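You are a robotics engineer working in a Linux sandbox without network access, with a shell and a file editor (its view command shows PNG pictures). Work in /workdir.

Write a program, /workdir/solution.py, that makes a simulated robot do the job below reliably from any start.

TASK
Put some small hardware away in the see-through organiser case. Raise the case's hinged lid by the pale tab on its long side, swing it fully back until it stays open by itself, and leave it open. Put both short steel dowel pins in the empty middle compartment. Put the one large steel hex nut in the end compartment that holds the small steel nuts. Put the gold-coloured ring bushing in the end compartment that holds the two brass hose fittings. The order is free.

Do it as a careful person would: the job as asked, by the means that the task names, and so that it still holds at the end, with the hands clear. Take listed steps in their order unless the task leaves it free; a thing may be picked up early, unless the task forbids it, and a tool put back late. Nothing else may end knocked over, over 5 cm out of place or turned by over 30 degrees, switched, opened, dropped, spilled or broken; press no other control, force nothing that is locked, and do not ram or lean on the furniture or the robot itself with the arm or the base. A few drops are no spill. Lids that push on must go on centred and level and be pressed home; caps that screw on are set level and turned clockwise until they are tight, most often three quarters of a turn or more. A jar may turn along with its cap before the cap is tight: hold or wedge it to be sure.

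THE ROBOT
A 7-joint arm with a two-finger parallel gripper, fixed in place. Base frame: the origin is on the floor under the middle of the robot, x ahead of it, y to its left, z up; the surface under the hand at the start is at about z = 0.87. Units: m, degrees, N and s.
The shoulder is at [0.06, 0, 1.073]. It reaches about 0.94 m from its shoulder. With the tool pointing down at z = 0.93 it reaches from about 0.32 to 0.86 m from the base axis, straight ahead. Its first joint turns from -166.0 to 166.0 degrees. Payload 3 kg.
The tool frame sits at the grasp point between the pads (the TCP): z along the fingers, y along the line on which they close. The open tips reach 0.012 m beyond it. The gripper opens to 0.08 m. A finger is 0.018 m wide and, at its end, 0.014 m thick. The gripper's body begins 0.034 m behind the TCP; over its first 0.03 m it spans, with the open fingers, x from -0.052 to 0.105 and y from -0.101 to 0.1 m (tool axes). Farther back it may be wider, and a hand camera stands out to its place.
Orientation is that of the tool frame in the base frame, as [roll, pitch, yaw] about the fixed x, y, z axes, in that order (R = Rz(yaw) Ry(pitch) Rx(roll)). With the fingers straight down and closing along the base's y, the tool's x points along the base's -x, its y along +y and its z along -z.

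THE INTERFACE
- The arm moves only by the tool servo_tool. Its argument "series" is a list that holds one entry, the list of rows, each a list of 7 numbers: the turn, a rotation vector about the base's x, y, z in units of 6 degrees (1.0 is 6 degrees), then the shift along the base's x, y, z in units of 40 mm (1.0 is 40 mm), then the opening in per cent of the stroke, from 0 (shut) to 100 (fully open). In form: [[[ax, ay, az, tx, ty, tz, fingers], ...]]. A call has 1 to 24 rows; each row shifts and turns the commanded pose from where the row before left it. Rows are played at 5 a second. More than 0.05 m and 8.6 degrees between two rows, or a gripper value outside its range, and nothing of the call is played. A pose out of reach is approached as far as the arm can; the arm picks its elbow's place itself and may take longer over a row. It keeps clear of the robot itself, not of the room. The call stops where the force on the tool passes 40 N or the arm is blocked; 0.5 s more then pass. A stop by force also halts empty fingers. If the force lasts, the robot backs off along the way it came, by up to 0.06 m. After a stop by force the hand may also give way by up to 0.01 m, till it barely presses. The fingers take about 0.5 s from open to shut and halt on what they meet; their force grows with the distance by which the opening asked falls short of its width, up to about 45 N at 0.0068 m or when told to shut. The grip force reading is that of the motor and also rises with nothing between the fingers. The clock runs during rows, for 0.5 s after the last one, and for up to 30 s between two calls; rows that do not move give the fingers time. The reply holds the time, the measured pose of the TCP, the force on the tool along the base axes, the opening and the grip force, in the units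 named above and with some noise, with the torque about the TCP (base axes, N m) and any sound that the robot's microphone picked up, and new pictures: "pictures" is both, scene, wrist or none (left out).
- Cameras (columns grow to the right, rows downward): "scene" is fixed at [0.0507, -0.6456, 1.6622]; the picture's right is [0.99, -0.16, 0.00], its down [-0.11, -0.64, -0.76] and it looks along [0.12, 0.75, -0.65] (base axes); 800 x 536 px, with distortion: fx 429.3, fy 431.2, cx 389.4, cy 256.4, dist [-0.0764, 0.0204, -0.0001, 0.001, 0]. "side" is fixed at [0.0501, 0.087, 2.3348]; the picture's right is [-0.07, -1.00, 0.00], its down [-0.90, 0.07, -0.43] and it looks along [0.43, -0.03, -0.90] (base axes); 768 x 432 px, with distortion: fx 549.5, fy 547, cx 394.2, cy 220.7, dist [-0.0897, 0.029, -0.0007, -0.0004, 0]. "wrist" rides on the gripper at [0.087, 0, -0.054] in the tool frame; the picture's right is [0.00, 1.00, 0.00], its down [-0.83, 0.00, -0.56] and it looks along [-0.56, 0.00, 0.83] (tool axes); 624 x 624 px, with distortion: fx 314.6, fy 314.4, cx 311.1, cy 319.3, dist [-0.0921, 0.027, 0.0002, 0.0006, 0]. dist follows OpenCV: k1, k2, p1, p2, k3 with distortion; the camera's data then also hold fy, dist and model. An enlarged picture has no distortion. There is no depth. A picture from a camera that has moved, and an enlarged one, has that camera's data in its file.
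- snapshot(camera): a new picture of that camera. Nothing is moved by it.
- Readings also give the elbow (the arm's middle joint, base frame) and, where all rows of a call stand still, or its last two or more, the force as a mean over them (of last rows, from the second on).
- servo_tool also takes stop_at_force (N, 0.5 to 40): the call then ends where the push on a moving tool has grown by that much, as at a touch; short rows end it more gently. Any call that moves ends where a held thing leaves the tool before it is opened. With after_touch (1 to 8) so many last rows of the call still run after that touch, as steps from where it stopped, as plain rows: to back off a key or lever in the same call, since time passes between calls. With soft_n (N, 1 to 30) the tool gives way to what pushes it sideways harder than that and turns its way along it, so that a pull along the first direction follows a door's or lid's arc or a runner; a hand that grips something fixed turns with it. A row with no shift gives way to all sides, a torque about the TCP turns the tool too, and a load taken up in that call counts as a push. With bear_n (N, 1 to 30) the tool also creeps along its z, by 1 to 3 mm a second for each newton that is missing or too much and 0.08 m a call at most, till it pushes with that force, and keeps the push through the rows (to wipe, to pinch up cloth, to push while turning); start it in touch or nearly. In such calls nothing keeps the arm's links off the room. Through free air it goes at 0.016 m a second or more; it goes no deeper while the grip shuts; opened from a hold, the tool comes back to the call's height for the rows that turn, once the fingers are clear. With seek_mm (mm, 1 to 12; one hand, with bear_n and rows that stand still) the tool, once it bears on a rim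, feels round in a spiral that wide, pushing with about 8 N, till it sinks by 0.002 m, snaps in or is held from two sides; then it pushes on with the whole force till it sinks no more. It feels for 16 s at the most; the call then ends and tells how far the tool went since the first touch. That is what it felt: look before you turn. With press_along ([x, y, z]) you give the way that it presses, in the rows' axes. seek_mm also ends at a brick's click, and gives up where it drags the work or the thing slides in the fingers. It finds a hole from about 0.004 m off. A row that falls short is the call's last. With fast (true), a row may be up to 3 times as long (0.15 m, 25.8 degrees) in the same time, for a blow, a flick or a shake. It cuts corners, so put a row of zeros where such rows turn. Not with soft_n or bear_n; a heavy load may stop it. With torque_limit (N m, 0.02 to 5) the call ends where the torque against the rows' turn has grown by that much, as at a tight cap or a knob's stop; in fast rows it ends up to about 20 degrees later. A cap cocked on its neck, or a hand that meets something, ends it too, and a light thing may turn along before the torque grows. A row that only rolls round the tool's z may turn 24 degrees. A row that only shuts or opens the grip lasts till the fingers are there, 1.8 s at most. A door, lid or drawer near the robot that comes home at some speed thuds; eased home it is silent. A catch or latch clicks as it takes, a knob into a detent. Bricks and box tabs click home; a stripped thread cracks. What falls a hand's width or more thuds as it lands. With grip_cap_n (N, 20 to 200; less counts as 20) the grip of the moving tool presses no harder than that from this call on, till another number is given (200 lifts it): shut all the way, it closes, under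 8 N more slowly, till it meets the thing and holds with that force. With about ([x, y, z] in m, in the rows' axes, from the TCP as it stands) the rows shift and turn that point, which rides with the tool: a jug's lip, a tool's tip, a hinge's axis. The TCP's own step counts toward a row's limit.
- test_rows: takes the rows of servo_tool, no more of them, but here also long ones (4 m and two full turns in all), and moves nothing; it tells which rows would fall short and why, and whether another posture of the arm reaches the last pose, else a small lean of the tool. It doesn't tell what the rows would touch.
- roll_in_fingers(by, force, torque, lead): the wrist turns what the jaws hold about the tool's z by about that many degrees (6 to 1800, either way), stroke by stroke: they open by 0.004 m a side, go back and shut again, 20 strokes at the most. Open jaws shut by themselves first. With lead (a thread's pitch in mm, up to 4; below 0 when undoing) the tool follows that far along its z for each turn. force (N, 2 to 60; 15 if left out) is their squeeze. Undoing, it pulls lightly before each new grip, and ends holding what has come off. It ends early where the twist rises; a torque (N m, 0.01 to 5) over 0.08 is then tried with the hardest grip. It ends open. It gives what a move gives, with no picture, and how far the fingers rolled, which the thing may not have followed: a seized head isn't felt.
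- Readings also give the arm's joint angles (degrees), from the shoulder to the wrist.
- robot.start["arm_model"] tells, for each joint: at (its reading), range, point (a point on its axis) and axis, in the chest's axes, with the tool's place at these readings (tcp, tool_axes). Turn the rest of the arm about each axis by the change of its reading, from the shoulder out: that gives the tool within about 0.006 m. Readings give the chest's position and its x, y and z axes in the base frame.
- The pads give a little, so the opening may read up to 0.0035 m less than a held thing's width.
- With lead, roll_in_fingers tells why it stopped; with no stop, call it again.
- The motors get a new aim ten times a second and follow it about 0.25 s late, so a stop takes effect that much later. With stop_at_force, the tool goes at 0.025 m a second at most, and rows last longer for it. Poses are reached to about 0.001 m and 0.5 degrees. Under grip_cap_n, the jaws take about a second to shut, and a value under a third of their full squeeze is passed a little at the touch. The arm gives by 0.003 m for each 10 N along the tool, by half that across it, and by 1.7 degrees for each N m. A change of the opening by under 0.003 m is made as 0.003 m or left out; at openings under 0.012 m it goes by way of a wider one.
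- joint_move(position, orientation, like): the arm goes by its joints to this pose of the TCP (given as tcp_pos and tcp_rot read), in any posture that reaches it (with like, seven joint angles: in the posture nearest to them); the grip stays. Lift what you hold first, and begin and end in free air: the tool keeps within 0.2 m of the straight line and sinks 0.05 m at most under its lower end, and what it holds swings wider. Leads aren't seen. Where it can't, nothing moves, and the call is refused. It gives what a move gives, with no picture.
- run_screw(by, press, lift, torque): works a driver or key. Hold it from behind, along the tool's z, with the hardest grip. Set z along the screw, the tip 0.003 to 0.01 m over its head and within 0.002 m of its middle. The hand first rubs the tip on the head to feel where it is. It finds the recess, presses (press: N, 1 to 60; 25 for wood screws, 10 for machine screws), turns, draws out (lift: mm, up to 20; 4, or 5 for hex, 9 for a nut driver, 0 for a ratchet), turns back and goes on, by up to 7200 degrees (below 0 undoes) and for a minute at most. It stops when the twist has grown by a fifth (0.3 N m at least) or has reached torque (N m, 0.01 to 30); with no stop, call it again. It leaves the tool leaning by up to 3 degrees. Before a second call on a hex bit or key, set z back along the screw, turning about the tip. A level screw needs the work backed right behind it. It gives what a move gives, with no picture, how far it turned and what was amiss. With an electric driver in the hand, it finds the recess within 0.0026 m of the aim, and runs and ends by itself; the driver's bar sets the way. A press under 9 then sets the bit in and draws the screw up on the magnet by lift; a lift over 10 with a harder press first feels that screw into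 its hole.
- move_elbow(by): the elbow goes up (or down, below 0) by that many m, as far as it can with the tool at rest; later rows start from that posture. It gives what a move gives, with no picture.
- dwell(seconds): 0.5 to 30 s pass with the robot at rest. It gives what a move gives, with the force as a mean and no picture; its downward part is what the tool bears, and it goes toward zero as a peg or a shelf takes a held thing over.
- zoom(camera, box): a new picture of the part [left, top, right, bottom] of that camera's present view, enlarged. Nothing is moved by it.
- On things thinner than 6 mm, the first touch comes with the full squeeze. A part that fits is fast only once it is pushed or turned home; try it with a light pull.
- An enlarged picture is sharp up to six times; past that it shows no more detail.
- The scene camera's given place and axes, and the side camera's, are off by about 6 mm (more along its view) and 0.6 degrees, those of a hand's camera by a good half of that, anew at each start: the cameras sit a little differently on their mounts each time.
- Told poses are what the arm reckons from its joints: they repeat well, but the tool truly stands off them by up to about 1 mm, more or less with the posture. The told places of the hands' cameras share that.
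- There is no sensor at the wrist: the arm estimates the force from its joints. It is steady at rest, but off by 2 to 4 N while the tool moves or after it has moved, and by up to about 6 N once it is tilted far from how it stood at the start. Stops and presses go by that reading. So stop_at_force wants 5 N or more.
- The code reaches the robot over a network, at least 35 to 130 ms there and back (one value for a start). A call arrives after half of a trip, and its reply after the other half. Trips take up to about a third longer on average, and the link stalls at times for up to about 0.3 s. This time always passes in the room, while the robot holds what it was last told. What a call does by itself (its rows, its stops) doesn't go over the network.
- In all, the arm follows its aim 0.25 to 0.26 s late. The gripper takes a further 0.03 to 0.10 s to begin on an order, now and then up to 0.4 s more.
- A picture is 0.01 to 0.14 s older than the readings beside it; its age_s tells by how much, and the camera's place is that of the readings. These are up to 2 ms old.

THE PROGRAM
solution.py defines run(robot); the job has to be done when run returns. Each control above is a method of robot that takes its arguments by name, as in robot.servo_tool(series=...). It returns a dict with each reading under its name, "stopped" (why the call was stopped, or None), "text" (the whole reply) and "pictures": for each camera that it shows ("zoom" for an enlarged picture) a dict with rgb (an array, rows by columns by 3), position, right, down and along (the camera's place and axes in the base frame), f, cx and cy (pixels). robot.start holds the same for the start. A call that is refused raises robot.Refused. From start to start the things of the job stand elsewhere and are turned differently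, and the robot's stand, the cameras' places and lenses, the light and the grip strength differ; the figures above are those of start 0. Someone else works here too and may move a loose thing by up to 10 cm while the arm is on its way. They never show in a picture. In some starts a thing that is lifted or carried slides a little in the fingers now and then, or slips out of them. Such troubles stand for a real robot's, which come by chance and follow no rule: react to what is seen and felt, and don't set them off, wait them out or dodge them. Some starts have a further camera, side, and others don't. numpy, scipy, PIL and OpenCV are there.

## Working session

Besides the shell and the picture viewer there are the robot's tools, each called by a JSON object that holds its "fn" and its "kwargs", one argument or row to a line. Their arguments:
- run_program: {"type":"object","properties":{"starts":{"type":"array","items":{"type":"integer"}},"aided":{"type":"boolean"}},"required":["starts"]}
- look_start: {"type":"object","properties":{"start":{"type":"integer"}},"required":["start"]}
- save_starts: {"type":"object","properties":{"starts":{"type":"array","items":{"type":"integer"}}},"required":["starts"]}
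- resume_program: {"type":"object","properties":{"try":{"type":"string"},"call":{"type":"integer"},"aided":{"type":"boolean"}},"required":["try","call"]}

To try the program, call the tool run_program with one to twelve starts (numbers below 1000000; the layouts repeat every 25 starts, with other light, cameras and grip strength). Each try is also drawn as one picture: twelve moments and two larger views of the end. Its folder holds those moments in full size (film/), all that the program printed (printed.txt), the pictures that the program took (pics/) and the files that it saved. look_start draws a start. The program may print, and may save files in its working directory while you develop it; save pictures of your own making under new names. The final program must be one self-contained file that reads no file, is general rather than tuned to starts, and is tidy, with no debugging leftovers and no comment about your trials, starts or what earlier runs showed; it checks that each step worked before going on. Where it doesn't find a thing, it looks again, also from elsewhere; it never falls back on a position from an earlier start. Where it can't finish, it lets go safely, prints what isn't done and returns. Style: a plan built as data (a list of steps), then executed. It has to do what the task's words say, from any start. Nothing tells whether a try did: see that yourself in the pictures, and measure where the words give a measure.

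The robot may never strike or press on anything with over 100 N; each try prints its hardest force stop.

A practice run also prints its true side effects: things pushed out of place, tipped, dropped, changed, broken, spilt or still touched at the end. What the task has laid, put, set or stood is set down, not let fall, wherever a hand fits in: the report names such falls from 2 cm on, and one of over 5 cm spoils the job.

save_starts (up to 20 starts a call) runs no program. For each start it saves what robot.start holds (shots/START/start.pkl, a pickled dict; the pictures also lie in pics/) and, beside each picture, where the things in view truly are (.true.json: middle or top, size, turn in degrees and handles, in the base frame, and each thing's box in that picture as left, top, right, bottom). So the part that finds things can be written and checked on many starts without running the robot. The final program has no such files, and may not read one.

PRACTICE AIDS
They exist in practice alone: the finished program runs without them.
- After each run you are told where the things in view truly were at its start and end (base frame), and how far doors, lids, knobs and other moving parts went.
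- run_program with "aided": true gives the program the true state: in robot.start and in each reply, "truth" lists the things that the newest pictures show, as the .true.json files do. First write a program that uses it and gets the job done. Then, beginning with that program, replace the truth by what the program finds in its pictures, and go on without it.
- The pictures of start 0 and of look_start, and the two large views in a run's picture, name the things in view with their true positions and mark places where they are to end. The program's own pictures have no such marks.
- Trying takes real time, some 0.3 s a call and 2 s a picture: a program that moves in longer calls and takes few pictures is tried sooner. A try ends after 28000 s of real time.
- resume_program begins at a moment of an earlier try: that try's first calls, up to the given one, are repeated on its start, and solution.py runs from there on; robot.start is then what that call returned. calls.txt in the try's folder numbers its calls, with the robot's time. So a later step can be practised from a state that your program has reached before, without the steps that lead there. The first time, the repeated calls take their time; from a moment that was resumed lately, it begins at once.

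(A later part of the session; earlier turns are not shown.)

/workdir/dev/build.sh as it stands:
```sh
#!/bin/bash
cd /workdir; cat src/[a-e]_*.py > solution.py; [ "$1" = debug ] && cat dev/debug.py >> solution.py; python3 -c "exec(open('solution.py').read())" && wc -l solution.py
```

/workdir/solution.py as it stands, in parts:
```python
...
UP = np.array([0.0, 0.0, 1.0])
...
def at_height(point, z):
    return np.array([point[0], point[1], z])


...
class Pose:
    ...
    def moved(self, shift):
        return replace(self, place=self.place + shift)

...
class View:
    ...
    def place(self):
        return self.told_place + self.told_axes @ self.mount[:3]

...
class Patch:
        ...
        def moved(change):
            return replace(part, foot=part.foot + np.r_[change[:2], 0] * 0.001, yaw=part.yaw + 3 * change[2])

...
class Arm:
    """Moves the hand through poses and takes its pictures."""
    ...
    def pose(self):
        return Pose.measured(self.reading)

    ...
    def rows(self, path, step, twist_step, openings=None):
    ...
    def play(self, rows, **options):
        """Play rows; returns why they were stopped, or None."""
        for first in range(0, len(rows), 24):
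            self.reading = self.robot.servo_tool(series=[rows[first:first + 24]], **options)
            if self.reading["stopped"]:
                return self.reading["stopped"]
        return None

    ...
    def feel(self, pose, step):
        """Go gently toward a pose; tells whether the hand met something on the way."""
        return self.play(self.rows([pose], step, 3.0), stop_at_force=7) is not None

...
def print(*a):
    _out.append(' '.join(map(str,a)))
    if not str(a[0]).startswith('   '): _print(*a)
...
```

{"fn": "run_program", "kwargs": {
  "starts": [100,106,112],
  "aided": true
}}

```text
start 100: the program ran to its end; ended at 514 s after 320 calls; force stops 2, the hardest at 77 N; side effects: none; picture: runs/016_start100/film.png
truly, at the start (base frame, m): fitting organiser box lid middle [0.597, -0.11, 0.967], turned to -0.0 degrees (shut 0.0, open 150.0); dowel pin middle [0.458, 0.273, 0.876], turned -163.0 degrees; fitting organiser box middle compartment top [0.6, -0.11, 0.873], turned -90.0 degrees; dowel pin middle [0.607, 0.473, 0.876], turned 152.0 degrees; hex nut middle [0.396, 0.08, 0.875], turned -139.0 degrees; fitting organiser box left compartment top [0.6, 0.006, 0.873], turned -90.0 degrees; bronze bushing middle [0.476, 0.394, 0.882], turned -75.0 degrees; fitting organiser box right compartment top [0.6, -0.227, 0.873], turned -90.0 degrees
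truly, at the end (base frame, m): fitting organiser box lid middle [0.81, -0.11, 1.038], turned to 142.8 degrees (shut 0.0, open 150.0); dowel pin middle [0.6, -0.082, 0.879], turned 90.0 degrees; fitting organiser box middle compartment top [0.601, -0.11, 0.873], turned -90.0 degrees; dowel pin middle [0.601, -0.137, 0.879], turned 90.0 degrees; hex nut middle [0.601, 0.031, 0.878], turned 150.0 degrees; fitting organiser box left compartment top [0.601, 0.007, 0.873], turned -90.0 degrees; bronze bushing middle [0.6, -0.205, 0.885], turned 135.0 degrees; fitting organiser box right compartment top [0.601, -0.227, 0.873], turned -90.0 degrees; fitting organiser box middle [0.601, -0.11, 0.917], turned -90.0 degrees; hose fitting middle [0.507, -0.192, 0.891], turned -84.0 degrees; hose fitting middle [0.507, -0.225, 0.891], turned -89.0 degrees; hex nut middle [0.506, -0.008, 0.876], turned -93.0 degrees; hex nut middle [0.505, 0.019, 0.876], turned -86.0 degrees; hex nut middle [0.506, 0.048, 0.876], turned -83.0 degrees; steel parallel middle [0.922, 0.052, 1.268], turned -89.0 degrees; quick-change holder middle [0.93, -0.281, 1.293], turned -91.0 degrees
truly, parts that move: fitting organiser box lid turns from 0 (shut) to 150 (open) degrees: -0 at the start, -0 to 142.8 on the way, 142.8 at the end
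STAGED DROP ring bushing ('lift', 1.0) [0.476 0.392 1.   ] [-0.125  0.502  0.13 ]
put the bushing with the hose fittings: the ring bushing slipped out of the fingers
STAGED DROP ring bushing ('bring', 0.6) [ 0.468 -0.057  1.   ] [-0.132  0.053  0.13 ]
put the bushing with the hose fittings: the ring bushing slipped out of the fingers
STAGED DROP hex nut ('bring', 0.5) [0.424 0.045 1.   ] [-0.176  0.155  0.131]
put the large nut with the small nuts: the hex nut slipped out of the fingers
put the large nut with the small nuts: stopped in row 1: the force on the tool passed its limit at 77 N (the readings are from after the stop); the commanded pose is now the measured one
STAGED DROP dowel pin ('bring', 0.3) [0.444 0.085 0.999] [-0.157  0.194  0.13 ]
put a pin in the middle compartment: the dowel pin slipped out of the fingers
STAGED DROP dowel pin ('bring', 1.0) [ 0.601 -0.089  1.   ] [0.001 0.021 0.131]
put a pin in the middle compartment: the dowel pin slipped out of the fingers
All is put away.

start 106: the program ran to its end; ended at 602 s after 317 calls; force stops 0; side effects: bush was dropped, not set down; bronze bushing was let fall 10 cm into its place; picture: runs/016_start106/film.png
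truly, at the start (base frame, m): fitting organiser box lid middle [0.309, -0.394, 0.967], turned to -0.0 degrees (shut 0.0, open 150.0); dowel pin middle [0.569, 0.011, 0.876], turned 38.0 degrees; fitting organiser box middle compartment top [0.311, -0.396, 0.873], turned -135.0 degrees; dowel pin middle [0.892, -0.034, 0.876], turned -154.0 degrees; hex nut middle [0.735, 0.039, 0.875], turned -55.0 degrees; fitting organiser box left compartment top [0.394, -0.313, 0.873], turned -135.0 degrees; bronze bushing middle [0.387, -0.046, 0.882], turned -88.0 degrees; fitting organiser box right compartment top [0.229, -0.478, 0.873], turned -135.0 degrees; steel parallel middle [0.654, -0.509, 1.268], turned -134.0 degrees; plastic case middle [0.822, -0.411, 1.282], turned -134.0 degrees
truly, at the end (base frame, m): fitting organiser box lid middle [0.459, -0.544, 1.037], turned to 142.9 degrees (shut 0.0, open 150.0); dowel pin middle [0.297, -0.413, 0.879], turned 45.0 degrees; fitting organiser box middle compartment top [0.311, -0.396, 0.873], turned -135.0 degrees; dowel pin middle [0.332, -0.383, 0.879], turned -135.0 degrees; hex nut middle [0.381, -0.329, 0.878], turned -136.0 degrees; fitting organiser box left compartment top [0.394, -0.313, 0.873], turned -135.0 degrees; bronze bushing middle [0.313, -0.061, 0.882], turned -69.0 degrees; fitting organiser box right compartment top [0.229, -0.479, 0.873], turned -135.0 degrees; fitting organiser box middle [0.311, -0.396, 0.917], turned -135.0 degrees; hose fitting middle [0.187, -0.387, 0.891], turned -128.0 degrees; hose fitting middle [0.163, -0.412, 0.891], turned -134.0 degrees; hex nut middle [0.316, -0.257, 0.876], turned -138.0 degrees; hex nut middle [0.334, -0.237, 0.876], turned -130.0 degrees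; hex nut middle [0.355, -0.217, 0.876], turned -127.0 degrees; steel parallel middle [0.654, -0.509, 1.268], turned -134.0 degrees; quick-change holder middle [0.424, -0.75, 1.293], turned -136.0 degrees
truly, parts that move: fitting organiser box lid turns from 0 (shut) to 150 (open) degrees: -0 at the start, -0 to 142.9 on the way, 142.9 at the end
STAGED DROP ring bushing ('lift', 1.0) [ 0.386 -0.048  1.   ] [-0.198  0.297  0.132]
put the bushing with the hose fittings: the ring bushing slipped out of the fingers
put the bushing with the hose fittings: the arm fell short of a pose
put the bushing with the hose fittings: the arm fell short of a pose
put the bushing with the hose fittings: the arm fell short of a pose
put the bushing with the hose fittings: the arm fell short of a pose
put the bushing with the hose fittings: the arm fell short of a pose
put the bushing with the hose fittings: the arm fell short of a pose
put the bushing with the hose fittings: the arm fell short of a pose
STAGED DROP hex nut ('bring', 0.5) [ 0.416 -0.107  1.   ] [-0.135  0.276  0.132]
put the large nut with the small nuts: the hex nut slipped out of the fingers
STAGED DROP dowel pin ('bring', 0.3) [ 0.389 -0.107  1.   ] [-0.154  0.257  0.131]
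put a pin in the middle compartment: the dowel pin slipped out of the fingers
STAGED DROP dowel pin ('bring', 1.0) [ 0.297 -0.413  1.001] [ 0.001 -0.022  0.133]
put a pin in the middle compartment: the dowel pin slipped out of the fingers
Not done: put the bushing with the hose fittings

start 112: the program ran to its end; ended at 526 s after 318 calls; force stops 0; side effects: none; picture: runs/016_start112/film.png
truly, at the start (base frame, m): fitting organiser box lid middle [0.598, -0.06, 0.967], turned to -0.0 degrees (shut 0.0, open 150.0); dowel pin middle [0.397, 0.487, 0.876], turned 21.0 degrees; fitting organiser box middle compartment top [0.6, -0.06, 0.873], turned -90.0 degrees; dowel pin middle [0.712, 0.543, 0.876], turned -93.0 degrees; hex nut middle [0.724, 0.364, 0.875], turned -112.0 degrees; fitting organiser box left compartment top [0.6, 0.057, 0.873], turned -90.0 degrees; bronze bushing middle [0.442, 0.369, 0.882], turned -153.0 degrees; fitting organiser box right compartment top [0.6, -0.177, 0.873], turned -90.0 degrees
truly, at the end (base frame, m): fitting organiser box lid middle [0.81, -0.06, 1.038], turned to 142.8 degrees (shut 0.0, open 150.0); dowel pin middle [0.6, -0.03, 0.879], turned -90.0 degrees; fitting organiser box middle compartment top [0.601, -0.06, 0.873], turned -90.0 degrees; dowel pin middle [0.599, -0.091, 0.879], turned 173.0 degrees; hex nut middle [0.601, 0.082, 0.878], turned 30.0 degrees; fitting organiser box left compartment top [0.601, 0.057, 0.873], turned -90.0 degrees; bronze bushing middle [0.6, -0.15, 0.885], turned 84.0 degrees; fitting organiser box right compartment top [0.601, -0.176, 0.873], turned -90.0 degrees; fitting organiser box middle [0.601, -0.06, 0.917], turned -90.0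 degrees; hose fitting middle [0.507, -0.141, 0.891], turned -83.0 degrees; hose fitting middle [0.507, -0.175, 0.891], turned -89.0 degrees; hex nut middle [0.506, 0.042, 0.876], turned -93.0 degrees; hex nut middle [0.505, 0.069, 0.876], turned -86.0 degrees; hex nut middle [0.505, 0.098, 0.876], turned -82.0 degrees; steel parallel middle [0.922, 0.102, 1.268], turned -89.0 degrees; quick-change holder middle [0.93, -0.23, 1.293], turned -91.0 degrees
truly, parts that move: fitting organiser box lid turns from 0 (shut) to 150 (open) degrees: -0 at the start, -0 to 142.9 on the way, 142.8 at the end
STAGED DROP ring bushing ('lift', 1.0) [0.442 0.371 1.   ] [-0.158  0.43   0.128]
put the bushing with the hose fittings: the ring bushing slipped out of the fingers
STAGED DROP ring bushing ('bring', 0.6) [ 0.472 -0.06   1.   ] [-0.128 -0.     0.128]
put the bushing with the hose fittings: the ring bushing slipped out of the fingers
STAGED DROP hex nut ('bring', 0.5) [0.434 0.171 0.999] [-0.166  0.23   0.127]
put the large nut with the small nuts: the hex nut slipped out of the fingers
STAGED DROP dowel pin ('bring', 0.3) [0.499 0.31  1.   ] [-0.102  0.369  0.129]
put a pin in the middle compartment: the dowel pin slipped out of the fingers
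STAGED DROP dowel pin ('bring', 1.0) [ 0.601 -0.038  0.999] [0.001 0.022 0.128]
put a pin in the middle compartment: the dowel pin slipped out of the fingers
All is put away.
```

```bash
cd /workdir; echo ---100; grep -v "^   grip\|^   follow" runs/016_start100/debug.txt | cut -c1-330 | sed -n 1,62p; echo ---106; grep -v "^   grip\|^   follow" runs/016_start106/debug.txt | cut -c1-330 | sed -n 4,30p
```

```text
---100
   search 0.76 [ 0.594 -0.11   0.87 ] 0.2
   case [ 0.6  -0.11  0.87] -0.07 mount [ 0.948  1.058  7.055 -5.693 -4.033  3.572] [0.975 1.    0.892 1.   ] 0.42
   test 17 every row is in reach
   tabview [-0.115  0.001  0.28 ] share 1.00 [0.39, 0.62, 0.32, 0.67] [14 21 30  0]
   tabview [-0.15  -0.     0.122] share 0.96 [0.65, 0.67, 0.43, 0.64] [27 15 30  0]
   brass -0.1165 0.037
   brass 0.1165 0.000
   guess [0.479 0.398] d0.51 [('rin', 0, 0.69), ('rin', 1, 0.27), ('hex', 1, -0.04)] ('[0.477 0.395]', 2)
   guess [0.477 0.395] d0.27 [('rin', 0, 0.69), ('rin', 1, 0.24), ('dow', 1, 0.06)] ('[0.476 0.394]', 1)
   grasps 207 at [-0.124  0.504] r 0.57 ['spin 87 lean 0 open 0.046 w 0.028 str 0.486']
   guess [0.476 0.394] d0.14 [('rin', 0, 0.64), ('rin', 1, 0.24)] ('[0.476 0.393]', 4)
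   feel True z 0.8824 goal 0.8780 F [-0.5, -0.9, 1.2] t 88.8
STAGED DROP ring bushing ('lift', 1.0) [0.476 0.392 1.   ] [-0.125  0.502  0.13 ]
put the bushing with the hose fittings: the ring bushing slipped out of the fingers
   guess [0.477 0.393] d0.27 [('rin', 0, 0.69), ('rin', 1, 0.23)] ('[0.478 0.394]', 3)
   grasps 207 at [-0.123  0.504] r 0.57 ['spin 7 lean 0 open 0.046 w 0.028 str 0.487']
   guess [0.478 0.394] d0.14 [('rin', 0, 0.68), ('rin', 1, 0.22), ('hex', 1, 0.03)] ('[0.477 0.393]', -1)
   feel True z 0.8825 goal 0.8780 F [-0.2, -1.5, 1.1] t 120.7
STAGED DROP ring bushing ('bring', 0.6) [ 0.468 -0.057  1.   ] [-0.132  0.053  0.13 ]
put the bushing with the hose fittings: the ring bushing slipped out of the fingers
   guess [ 0.497 -0.247] d0.25 [('hex', 1, 0.23), ('rin', 0, 0.1), ('hex', 0, -0.02)] ('[ 0.485 -0.245]', -1)
   guess [ 0.506 -0.193] d0.25 [('rin', 0, 0.18), ('dow', 1, 0.11)] ('[ 0.504 -0.193]', 0)
   guess [ 0.623 -0.25 ] d0.28 [('hex', 1, 0.2), ('hex', 0, 0.1), ('dow', 1, 0.09)] ('[ 0.633 -0.254]', 96)
   guess [ 0.548 -0.259] d0.25 [('hex', 1, 0.15), ('hex', 0, 0.06), ('dow', 1, 0.02)] ('[ 0.554 -0.251]', -3)
   guess [ 0.583 -0.259] d0.32 [('dow', 1, 0.19), ('hex', 1, 0.17), ('hex', 0, 0.11)] ('[ 0.587 -0.275]', -2)
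   guess [ 0.68  -0.261] d0.34 [('hex', 1, 0.17), ('dow', 1, 0.09), ('hex', 0, 0.04)] ('[ 0.693 -0.249]', 92)
   guess [ 0.625 -0.267] d0.32 [('hex', 1, 0.18), ('dow', 1, 0.12), ('hex', 0, 0.05)] ('[ 0.639 -0.25 ]', 90)
   guess [ 0.507 -0.181] d0.32 [('rin', 0, 0.24), ('rin', 1, 0.18), ('dow', 1, 0.08)] ('[ 0.508 -0.193]', -1)
   guess [ 0.558 -0.225] d0.31 [('hex', 1, 0.17), ('hex', 0, 0.07), ('dow', 1, 0.05)] ('[ 0.558 -0.243]', 0)
   guess [ 0.511 -0.194] d0.27 [('hex', 0, 0.16), ('dow', 1, 0.07), ('hex', 1, -0.03)] ('[ 0.507 -0.19 ]', 38)
   guess [ 0.51  -0.234] d0.27 [('hex', 0, 0.16), ('dow', 1, 0.04), ('hex', 1, -0.04)] ('[ 0.508 -0.224]', 32)
   guess [ 0.564 -0.25 ] d0.29 [('hex', 1, 0.2), ('dow', 1, 0.08), ('hex', 0, 0.02)] ('[ 0.553 -0.244]', 91)
   guess [ 0.604 -0.256] d0.31 [('hex', 1, 0.14), ('dow', 1, 0.07), ('hex', 0, 0.02)] ('[ 0.589 -0.243]', 98)
   guess [ 0.468 -0.057] d0.27 [('dow', 1, 0.03), ('hex', 0, -0.01), ('hex', 1, -0.11)] ('[ 0.483 -0.038]', 70)
   guess [0.395 0.013] d0.26 [('rin', 0, 0.66), ('rin', 1, 0.25)] ('[0.393 0.011]', 2)
   guess [0.393 0.011] d0.26 [('rin', 0, 0.72), ('rin', 1, 0.26), ('dow', 1, 0.03)] ('[0.393 0.011]', 0)
   grasps 57 at [-0.207  0.121] r 0.33 ['spin -32 lean 0 open 0.046 w 0.028 str 0.246']
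   guess [0.393 0.011] d0.14 [('rin', 0, 0.67), ('rin', 1, 0.21)] ('[0.392 0.011]', 3)
   feel True z 0.8823 goal 0.8780 F [0.2, -1.3, 1.9] t 182.4
   feel True z 0.8879 goal 0.8830 F [-0.8, -0.2, 1.1] t 199.1
   guess [ 0.6   -0.205] d0.27 [('rin', 0, 0.77), ('rin', 1, 0.35), ('dow', 1, 0.19)] ('[ 0.6   -0.204]', 4)
   guess [0.395 0.083] d0.48 [('hex', 0, 0.65), ('hex', 1, 0.21), ('dow', 1, 0.08)] ('[0.396 0.081]', 40)
   guess [0.396 0.081] d0.27 [('hex', 0, 0.64), ('hex', 1, 0.15), ('dow', 1, 0.08)] ('[0.396 0.08 ]', 41)
   grasps 51 at [-0.204  0.19 ] r 0.35 ['spin -32 lean 0 open 0.037 w 0.019 str 0.259']
   guess [0.396 0.08 ] d0.14 [('hex', 0, 0.65), ('hex', 1, 0.17), ('dow', 1, 0.11)] ('[0.397 0.08 ]', 41)
   feel True z 0.8825 goal 0.8780 F [0.7, 0.4, -0.1] t 240.2
STAGED DROP hex nut ('bring', 0.5) [0.424 0.045 1.   ] [-0.176  0.155  0.131]
put the large nut with the small nuts: the hex nut slipped out of the fingers
   guess [0.424 0.045] d0.27 [('hex', 0, 0.63), ('hex', 1, 0.26), ('dow', 1, 0.1)] ('[0.423 0.048]', 54)
   grasps 20 at [-0.177  0.158] r 0.37 ['spin -13 lean -10 open 0.037 w 0.019 str 0.244']
   guess [0.423 0.048] d0.14 [('hex', 0, 0.64), ('dow', 1, 0.12), ('hex', 1, 0.09)] ('[0.424 0.048]', 54)
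   PLAY stopped in row 8: the force on the tool passed its limit at 63 N (the readings are from after the stop); the commanded pose is now the measured one | clock: 271.3 tcp_pos: [0.4226, 0.0486, 0.8843] tcp_rot: [180.0, 10.0, 174.2] force: [-0.5, -0.2, 1.4] ft_torque: [-0.15, 0.19, -0.33] finger_gap: 0.0368 grip_fo q [-14.3, -
   feel True z 0.8843 goal 0.8794 F [-0.5, -0.2, 1.4] t 271.3
   PLAY stopped in row 1: the force on the tool passed its limit at 77 N (the readings are from after the stop); the commanded pose is now the measured one | clock: 271.8 tcp_pos: [0.4227, 0.0487, 0.8838] tcp_rot: [180.0, 10.0, 174.2] force: [0.3, 0.0, -0.1] ft_torque: [0.08, 0.08, -0.2] finger_gap: 0.0368 grip_force q [-14.3, -
put the large nut with the small nuts: stopped in row 1: the force on the tool passed its limit at 77 N (the readings are from after the stop); the commanded pose is now the measured one
   guess [0.423 0.048] d0.27 [('hex', 0, 0.62), ('hex', 1, 0.27), ('dow', 1, 0.09)] ('[0.423 0.048]', -5)
   grasps 20 at [-0.177  0.158] r 0.37 ['spin -13 lean -10 open 0.037 w 0.019 str 0.243']
   guess [0.423 0.048] d0.14 [('hex', 0, 0.63), ('dow', 1, 0.1), ('hex', 1, 0.1)] ('[0.423 0.048]', 55)
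   feel True z 0.8838 goal 0.8794 F [0.1, 0.0, 1.7] t 294.8
   feel True z 0.8907 goal 0.8857 F [-0.9, 0.2, 0.2] t 312.8
   guess [0.601 0.029] d0.27 [('hex', 0, 0.7), ('hex', 1, 0.28), ('dow', 1, 0.09)] ('[0.602 0.031]', 30)
   guess [0.458 0.273] d0.47 [('dow', 1, 0.48), ('hex', 1, 0.1), ('hex', 0, -0.02)] ('[0.458 0.275]', 17)
---106
   search 0.27 [0.019 0.815 0.87 ] -48.1
   search 0.90 [ 0.313 -0.401  0.87 ] -45.0
   case [ 0.312 -0.397  0.868] -45.66 mount [ 0.392 -1.     9.068  7.69  -3.166  9.765] [0.958 1.    0.858 1.   ] 0.41
   test 17 every row is in reach
   tabview [-0.114 -0.     0.28 ] share 1.00 [0.39, 0.63, 0.32, 0.67] [14 21 30  0]
   tabview [-0.149  0.     0.123] share 0.99 [0.77, 0.74, 0.54, 0.68] [26 15 30  0]
   brass -0.1165 0.036
   brass 0.1165 0.000
   guess [ 0.387 -0.044] d0.46 [('rin', 0, 0.7), ('rin', 1, 0.26), ('hex', 0, 0.02)] ('[ 0.39  -0.044]', 0)
   guess [ 0.39  -0.044] d0.26 [('rin', 0, 0.59), ('rin', 1, 0.16)] ('[ 0.388 -0.046]', 2)
   grasps 211 at [-0.199  0.3  ] r 0.33 ['spin 108 lean 0 open 0.046 w 0.028 str 0.244']
   guess [ 0.388 -0.046] d0.14 [('rin', 0, 0.62), ('rin', 1, 0.2)] ('[ 0.387 -0.049]', -1)
   feel True z 0.8827 goal 0.8780 F [1.2, -1.2, 1.3] t 122.6
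STAGED DROP ring bushing ('lift', 1.0) [ 0.386 -0.048  1.   ] [-0.198  0.297  0.132]
put the bushing with the hose fittings: the ring bushing slipped out of the fingers
   guess [ 0.386 -0.048] d0.26 [('dow', 1, -0.03), ('hex', 0, -0.04), ('hex', 1, -0.11)] ('[ 0.377 -0.03 ]', 100)
   guess [ 0.313 -0.066] d0.25 [('rin', 0, 0.73), ('rin', 1, 0.25), ('hex', 0, 0.04)] ('[ 0.315 -0.059]', 2)
   guess [ 0.315 -0.059] d0.25 [('rin', 0, 0.69), ('rin', 1, 0.24), ('hex', 0, 0.05)] ('[ 0.315 -0.06 ]', 0)
   grasps 204 at [-0.239  0.238] r 0.26 ['spin 153 lean 0 open 0.046 w 0.028 str 0.176']
   guess [ 0.315 -0.06 ] d0.14 [('rin', 0, 0.56), ('rin', 1, 0.15)] ('[ 0.314 -0.063]', 3)
   PLAY None | clock: 160.3 tcp_pos: [0.3147, -0.0609, 0.9307] tcp_rot: [179.9, 0.3, -40.2] force: [1.4, -2.3, -0.5] ft_torque: [0.4, 0.17, 0.07] finger_gap: 0.0456 grip_force q [33.9, -65.9, -62.4, 173.5, -59.8, 69.2, -112.1]
put the bushing with the hose fittings: the arm fell short of a pose
   guess [ 0.315 -0.06 ] d0.25 [('rin', 0, 0.67), ('rin', 1, 0.23), ('hex', 0, 0.08)] ('[ 0.314 -0.059]', 3)
   grasps 207 at [-0.24   0.238] r 0.26 ['spin 163 lean 0 open 0.046 w 0.028 str 0.174']
   guess [ 0.314 -0.059] d0.14 [('rin', 0, 0.45), ('rin', 1, 0.11)] ('[ 0.314 -0.063]', -2)
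   PLAY None | clock: 191.0 tcp_pos: [0.3142, -0.0601, 0.9292] tcp_rot: [-179.9, 0.4, -30.0] force: [2.1, -0.1, 0.5] ft_torque: [0.1, 0.12, 0.06] finger_gap: 0.0456 grip_force q [34.1, -66.4, -63.0, 173.7, -60.3, 69.5, -122.1]
put the bushing with the hose fittings: the arm fell short of a pose
```

```bash
cd /workdir; grep PLAY runs/016_start100/debug.txt | cut -c150-; awk '$1>262 && $1<298' runs/016_start100/joints.txt; awk '$2>262 && $2<275' runs/016_start100/calls.txt; ls runs/016_start100/film; cat dev/kin.py | head -40
```

```text
ed one | clock: 271.3 tcp_pos: [0.4226, 0.0486, 0.8843] tcp_rot: [180.0, 10.0, 174.2] force: [-0.5, -0.2, 1.4] ft_torque: [-0.15, 0.19, -0.33] finger_gap: 0.0368 grip_fo q [-14.3, -11.3, 25.9, 168.3, 8.8, 12.4, 8.9]
ed one | clock: 271.8 tcp_pos: [0.4227, 0.0487, 0.8838] tcp_rot: [180.0, 10.0, 174.2] force: [0.3, 0.0, -0.1] ft_torque: [0.08, 0.08, -0.2] finger_gap: 0.0368 grip_force q [-14.3, -11.1, 25.9, 168.3, 8.8, 12.4, 8.9]
264.30 8.01 -9.20 -24.00 22.20 168.60 14.00 25.10 5.60 0.01 0.04 1.39
265.00 8.03 -9.20 -24.00 22.20 168.60 14.00 25.10 5.60 0.01 0.04 1.39
267.30 7.76 -10.10 -20.60 22.90 169.00 13.40 20.50 5.90 0.03 0.04 1.40
269.20 7.44 -13.70 -12.40 25.30 168.20 9.60 13.70 8.10 0.07 0.03 1.40
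271.30 7.63 -14.30 -11.30 25.90 168.30 8.80 12.40 8.90 0.08 0.03 1.40
271.80 7.65 -14.30 -11.10 25.90 168.30 8.80 12.40 8.90 0.08 0.03 1.40
273.60 8.45 -6.80 -38.10 18.80 166.80 13.70 40.80 5.30 -0.07 0.04 1.37
276.60 -13.00 -14.70 -22.50 0.30 124.00 5.20 61.30 -16.20 0.02 0.01 1.40
277.30 -12.97 -14.70 -22.50 0.30 124.10 5.20 61.20 -16.20 0.02 0.01 1.40
280.20 7.61 -6.60 -37.50 13.10 153.00 8.70 64.10 -7.50 -0.07 0.03 1.37
281.00 7.60 -6.60 -37.50 13.10 153.00 8.80 64.10 -7.40 -0.07 0.03 1.37
283.80 8.28 -7.10 -37.90 18.80 166.60 13.50 40.80 4.60 -0.07 0.04 1.37
287.00 7.99 -8.30 -24.40 21.20 169.00 13.70 24.50 5.50 0.01 0.04 1.39
287.70 7.98 -8.40 -24.30 21.20 169.00 13.60 24.50 5.50 0.01 0.04 1.39
290.10 7.77 -9.40 -20.20 21.80 168.50 12.60 21.40 5.60 0.03 0.04 1.40
292.10 7.57 -12.20 -12.70 23.80 168.20 9.70 14.20 7.50 0.07 0.03 1.40
294.80 7.60 -13.70 -11.20 25.00 168.40 7.80 12.20 9.00 0.08 0.03 1.40
295.50 7.58 -13.60 -11.50 25.00 168.50 7.90 12.50 9.00 0.08 0.03 1.40
296.50 7.58 -13.60 -11.50 25.00 168.50 7.90 12.50 9.10 0.08 0.03 1.40
159 264.3 s servo_tool
160 265.0 s servo_tool
161 265.1 s zoom
162 267.3 s servo_tool
163 269.2 s servo_tool
164 271.3 s servo_tool
165 271.8 s servo_tool
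166 273.6 s servo_tool
00_0s.png
01_25s.png
02_50s.png
03_78s.png
04_106s.png
05_139s.png
06_172s.png
07_220s.png
08_277s.png
09_347s.png
10_433s.png
11_514s.png
import numpy as np, pickle
from scipy.spatial.transform import Rotation as Rot
def rotm(a,t):
    K=np.array([[0,-a[2],a[1]],[a[2],0,-a[0]],[-a[1],a[0],0]]); return np.eye(3)+np.sin(t)*K+(1-np.cos(t))*K@K
class Kin:
    def __init__(s,start):
        m=start['arm_model']; s.at=np.radians(m['at']); s.lo,s.hi=np.radians(m['range']).T
        c=np.array(start['chest position'])
        s.pt=np.array(m['point'])+c; s.ax=np.array(m['axis']); s.ax/=np.linalg.norm(s.ax,axis=1)[:,None]
        s.tcp=np.array(m['tcp'])+c; s.R0=np.array(m['tool_axes']).T
    def fk(s,q):
        R=np.eye(3);t=np.zeros(3);P=[];A=[]
        for i in range(7):
            P.append(R@s.pt[i]+t);A.append(R@s.ax[i])
            Ri=rotm(s.ax[i],q[i]-s.at[i]); t=t+R@(s.pt[i]-Ri@s.pt[i]); R=R@Ri
        return R@s.tcp+t,R@s.R0,np.array(P),np.array(A)
    def ik(s,p,Q,q,it=60,null=0.3):
        q=q.copy(); mid=(s.lo+s.hi)/2; half=(s.hi-s.lo)/2
        for k in range(it):
            x,R,P,A=s.fk(q)
            e=np.r_[p-x,0.3*Rot.from_matrix(Q@R.T).as_rotvec()]
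            J=np.vstack([np.cross(A,x-P).T,0.3*A.T])
            Ji=J.T@np.linalg.inv(J@J.T+1e-4*np.eye(6))
            g=-null*((q-mid)/half)**5*(k<it-8)
            dq=Ji@e+(np.eye(7)-Ji@J)@g
            dq*=min(1,0.25/np.abs(dq).max()) if np.abs(dq).max()>0 else 1
            q=np.clip(q+dq,s.lo,s.hi)
        return q,np.linalg.norm(e)
```

```bash
cd /workdir; dev/build.sh; cat >> solution.py <<'EOF'
def run(robot):
    arm=Arm(robot); arm.opening=0.037
    def say(tag): print(tag,'z %.4f'%arm.pose.place[2],arm.reading['force'],arm.reading['joint angles'],(arm.reading['stopped'] or '')[:75])
    say('begin'); top=arm.pose
    for rep in range(3):
        arm.feel(replace(top,place=at_height(top.place,0.8854)),0.001); say('no touch')
        arm.play(arm.rows([top],0.04,7)); say('  up')
    for rep in range(5):
        arm.feel(replace(top,place=at_height(top.place,0.8794)),0.001); say('touch')
        arm.play(arm.rows([arm.pose.moved(0.0015*UP)],0.04,7)); say('  ease')
        arm.play(arm.rows([top],0.04,7)); say('  up')
EOF
```

```text
1211 solution.py
```

{"fn": "resume_program", "kwargs": {
  "try": "016_start100",
  "call": 163
}}

```text
start 100: the program ran to its end; ended at 296 s after 21 calls; force stops 1, the hardest at 40 N; side effects: nut was dropped, not set down; hex nut was let fall 10 cm into its place; picture: runs/017_start100/film.png
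truly, at the start (base frame, m): fitting organiser box lid middle [0.597, -0.11, 0.967], turned to -0.0 degrees (shut 0.0, open 150.0); dowel pin middle [0.458, 0.273, 0.876], turned -163.0 degrees; fitting organiser box middle compartment top [0.6, -0.11, 0.873], turned -90.0 degrees; dowel pin middle [0.607, 0.473, 0.876], turned 152.0 degrees; hex nut middle [0.396, 0.08, 0.875], turned -139.0 degrees; fitting organiser box left compartment top [0.6, 0.006, 0.873], turned -90.0 degrees; bronze bushing middle [0.476, 0.394, 0.882], turned -75.0 degrees; fitting organiser box right compartment top [0.6, -0.227, 0.873], turned -90.0 degrees
truly, at the end (base frame, m): fitting organiser box lid middle [0.81, -0.11, 1.038], turned to 142.8 degrees (shut 0.0, open 150.0); dowel pin middle [0.458, 0.273, 0.876], turned -163.0 degrees; fitting organiser box middle compartment top [0.601, -0.11, 0.873], turned -90.0 degrees; dowel pin middle [0.607, 0.473, 0.876], turned 152.0 degrees; hex nut middle [0.423, 0.048, 0.875], turned -125.0 degrees; fitting organiser box left compartment top [0.601, 0.007, 0.873], turned -90.0 degrees; bronze bushing middle [0.6, -0.205, 0.885], turned 135.0 degrees; fitting organiser box right compartment top [0.601, -0.227, 0.873], turned -90.0 degrees; hex nut middle [0.506, 0.048, 0.876], turned -83.0 degrees; hex nut middle [0.505, 0.019, 0.876], turned -86.0 degrees; hex nut middle [0.506, -0.008, 0.876], turned -93.0 degrees; fitting organiser box middle [0.601, -0.11, 0.917], turned -90.0 degrees; hose fitting middle [0.507, -0.225, 0.891], turned -89.0 degrees; right wing nut middle [0.72, 0.15, 0.897], turned -90.0 degrees; left wing nut middle [0.72, 0.23, 0.897], turned -90.0 degrees; steel link middle [0.57, -0.37, 0.875],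 turned -100.0 degrees
truly, parts that move: fitting organiser box lid turns from 0 (shut) to 150 (open) degrees: -0 at the start, -0 to 142.8 on the way, 142.8 at the end
begin z 0.8894 [0.3, -0.1, 0.3] [-13.7, -12.4, 25.3, 168.2, 9.6, 13.7, 8.1] 
no touch z 0.8855 [1.4, -0.3, 0.7] [-14.2, -11.5, 25.7, 168.2, 8.9, 12.7, 8.6] 
  up z 0.8894 [0.9, -0.1, 0.1] [-13.6, -12.4, 25.3, 168.2, 9.7, 13.6, 8.2] 
no touch z 0.8845 [0.8, -0.1, -0.2] [-14.3, -11.2, 25.7, 168.2, 8.8, 12.5, 8.7] 
  up z 0.8895 [0.6, -0.5, -0.5] [-13.6, -12.5, 25.1, 168.2, 9.7, 13.7, 8.0] 
no touch z 0.8866 [0.3, -0.3, 0.6] [-14.1, -11.6, 25.5, 168.1, 9.0, 12.9, 8.6] 
  up z 0.8884 [0.2, 1.0, 0.8] [-13.6, -12.3, 25.2, 168.3, 9.6, 13.4, 8.2] 
touch z 0.8838 [0.3, -0.4, 0.3] [-14.4, -11.0, 25.8, 168.2, 8.5, 12.3, 8.9] stopped in row 9: the force on the tool changed by as much as was asked; th
  ease z 0.8856 [0.5, -0.6, -0.9] [-14.2, -11.4, 25.6, 168.2, 8.8, 12.6, 8.7] 
  up z 0.8891 [0.6, -0.7, -0.9] [-13.6, -12.2, 25.1, 167.8, 9.5, 14.3, 8.1] 
touch z 0.8837 [0.0, -0.3, 0.5] [-14.1, -11.1, 25.4, 168.1, 8.7, 12.9, 8.7] stopped in row 8: the force on the tool changed by as much as was asked; th
  ease z 0.8846 [0.4, -0.7, -0.6] [-14.0, -11.4, 25.3, 168.1, 8.9, 13.1, 8.5] 
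  up z 0.8896 [-0.1, -0.2, -0.6] [-13.5, -12.4, 25.0, 168.3, 9.4, 13.3, 8.2] 
touch z 0.8839 [0.9, -0.1, -0.4] [-14.4, -11.0, 25.7, 168.2, 8.3, 11.9, 9.0] stopped in row 8: the force on the tool passed its limit at 40 N (the readi
  ease z 0.8852 [0.7, 0.2, -0.4] [-14.2, -11.2, 25.5, 168.3, 8.5, 12.1, 8.9] 
  up z 0.8894 [0.4, 0.0, -0.6] [-13.3, -12.5, 24.9, 168.5, 9.5, 13.2, 8.1] 
touch z 0.8838 [1.1, -0.5, -0.5] [-14.1, -11.0, 25.3, 168.0, 8.5, 13.0, 8.8] stopped in row 10: the force on the tool changed by as much as was asked; t
  ease z 0.8853 [0.5, 0.3, -1.5] [-14.0, -11.3, 25.2, 168.0, 8.7, 13.2, 8.5] 
  up z 0.8894 [-0.1, -0.7, 0.0] [-13.6, -12.3, 25.0, 168.1, 9.2, 13.5, 8.7] 
touch z 0.8839 [0.2, 0.1, 1.5] [-14.0, -11.1, 25.3, 168.3, 8.5, 12.2, 8.7] stopped in row 9: the force on the tool changed by as much as was asked; th
  ease z 0.8851 [0.2, 0.1, 1.0] [-13.7, -11.4, 25.1, 168.3, 8.8, 12.5, 8.5] 
  up z 0.8899 [-0.2, -0.2, -0.2] [-13.4, -12.4, 25.0, 168.1, 9.3, 13.7, 8.8]
```

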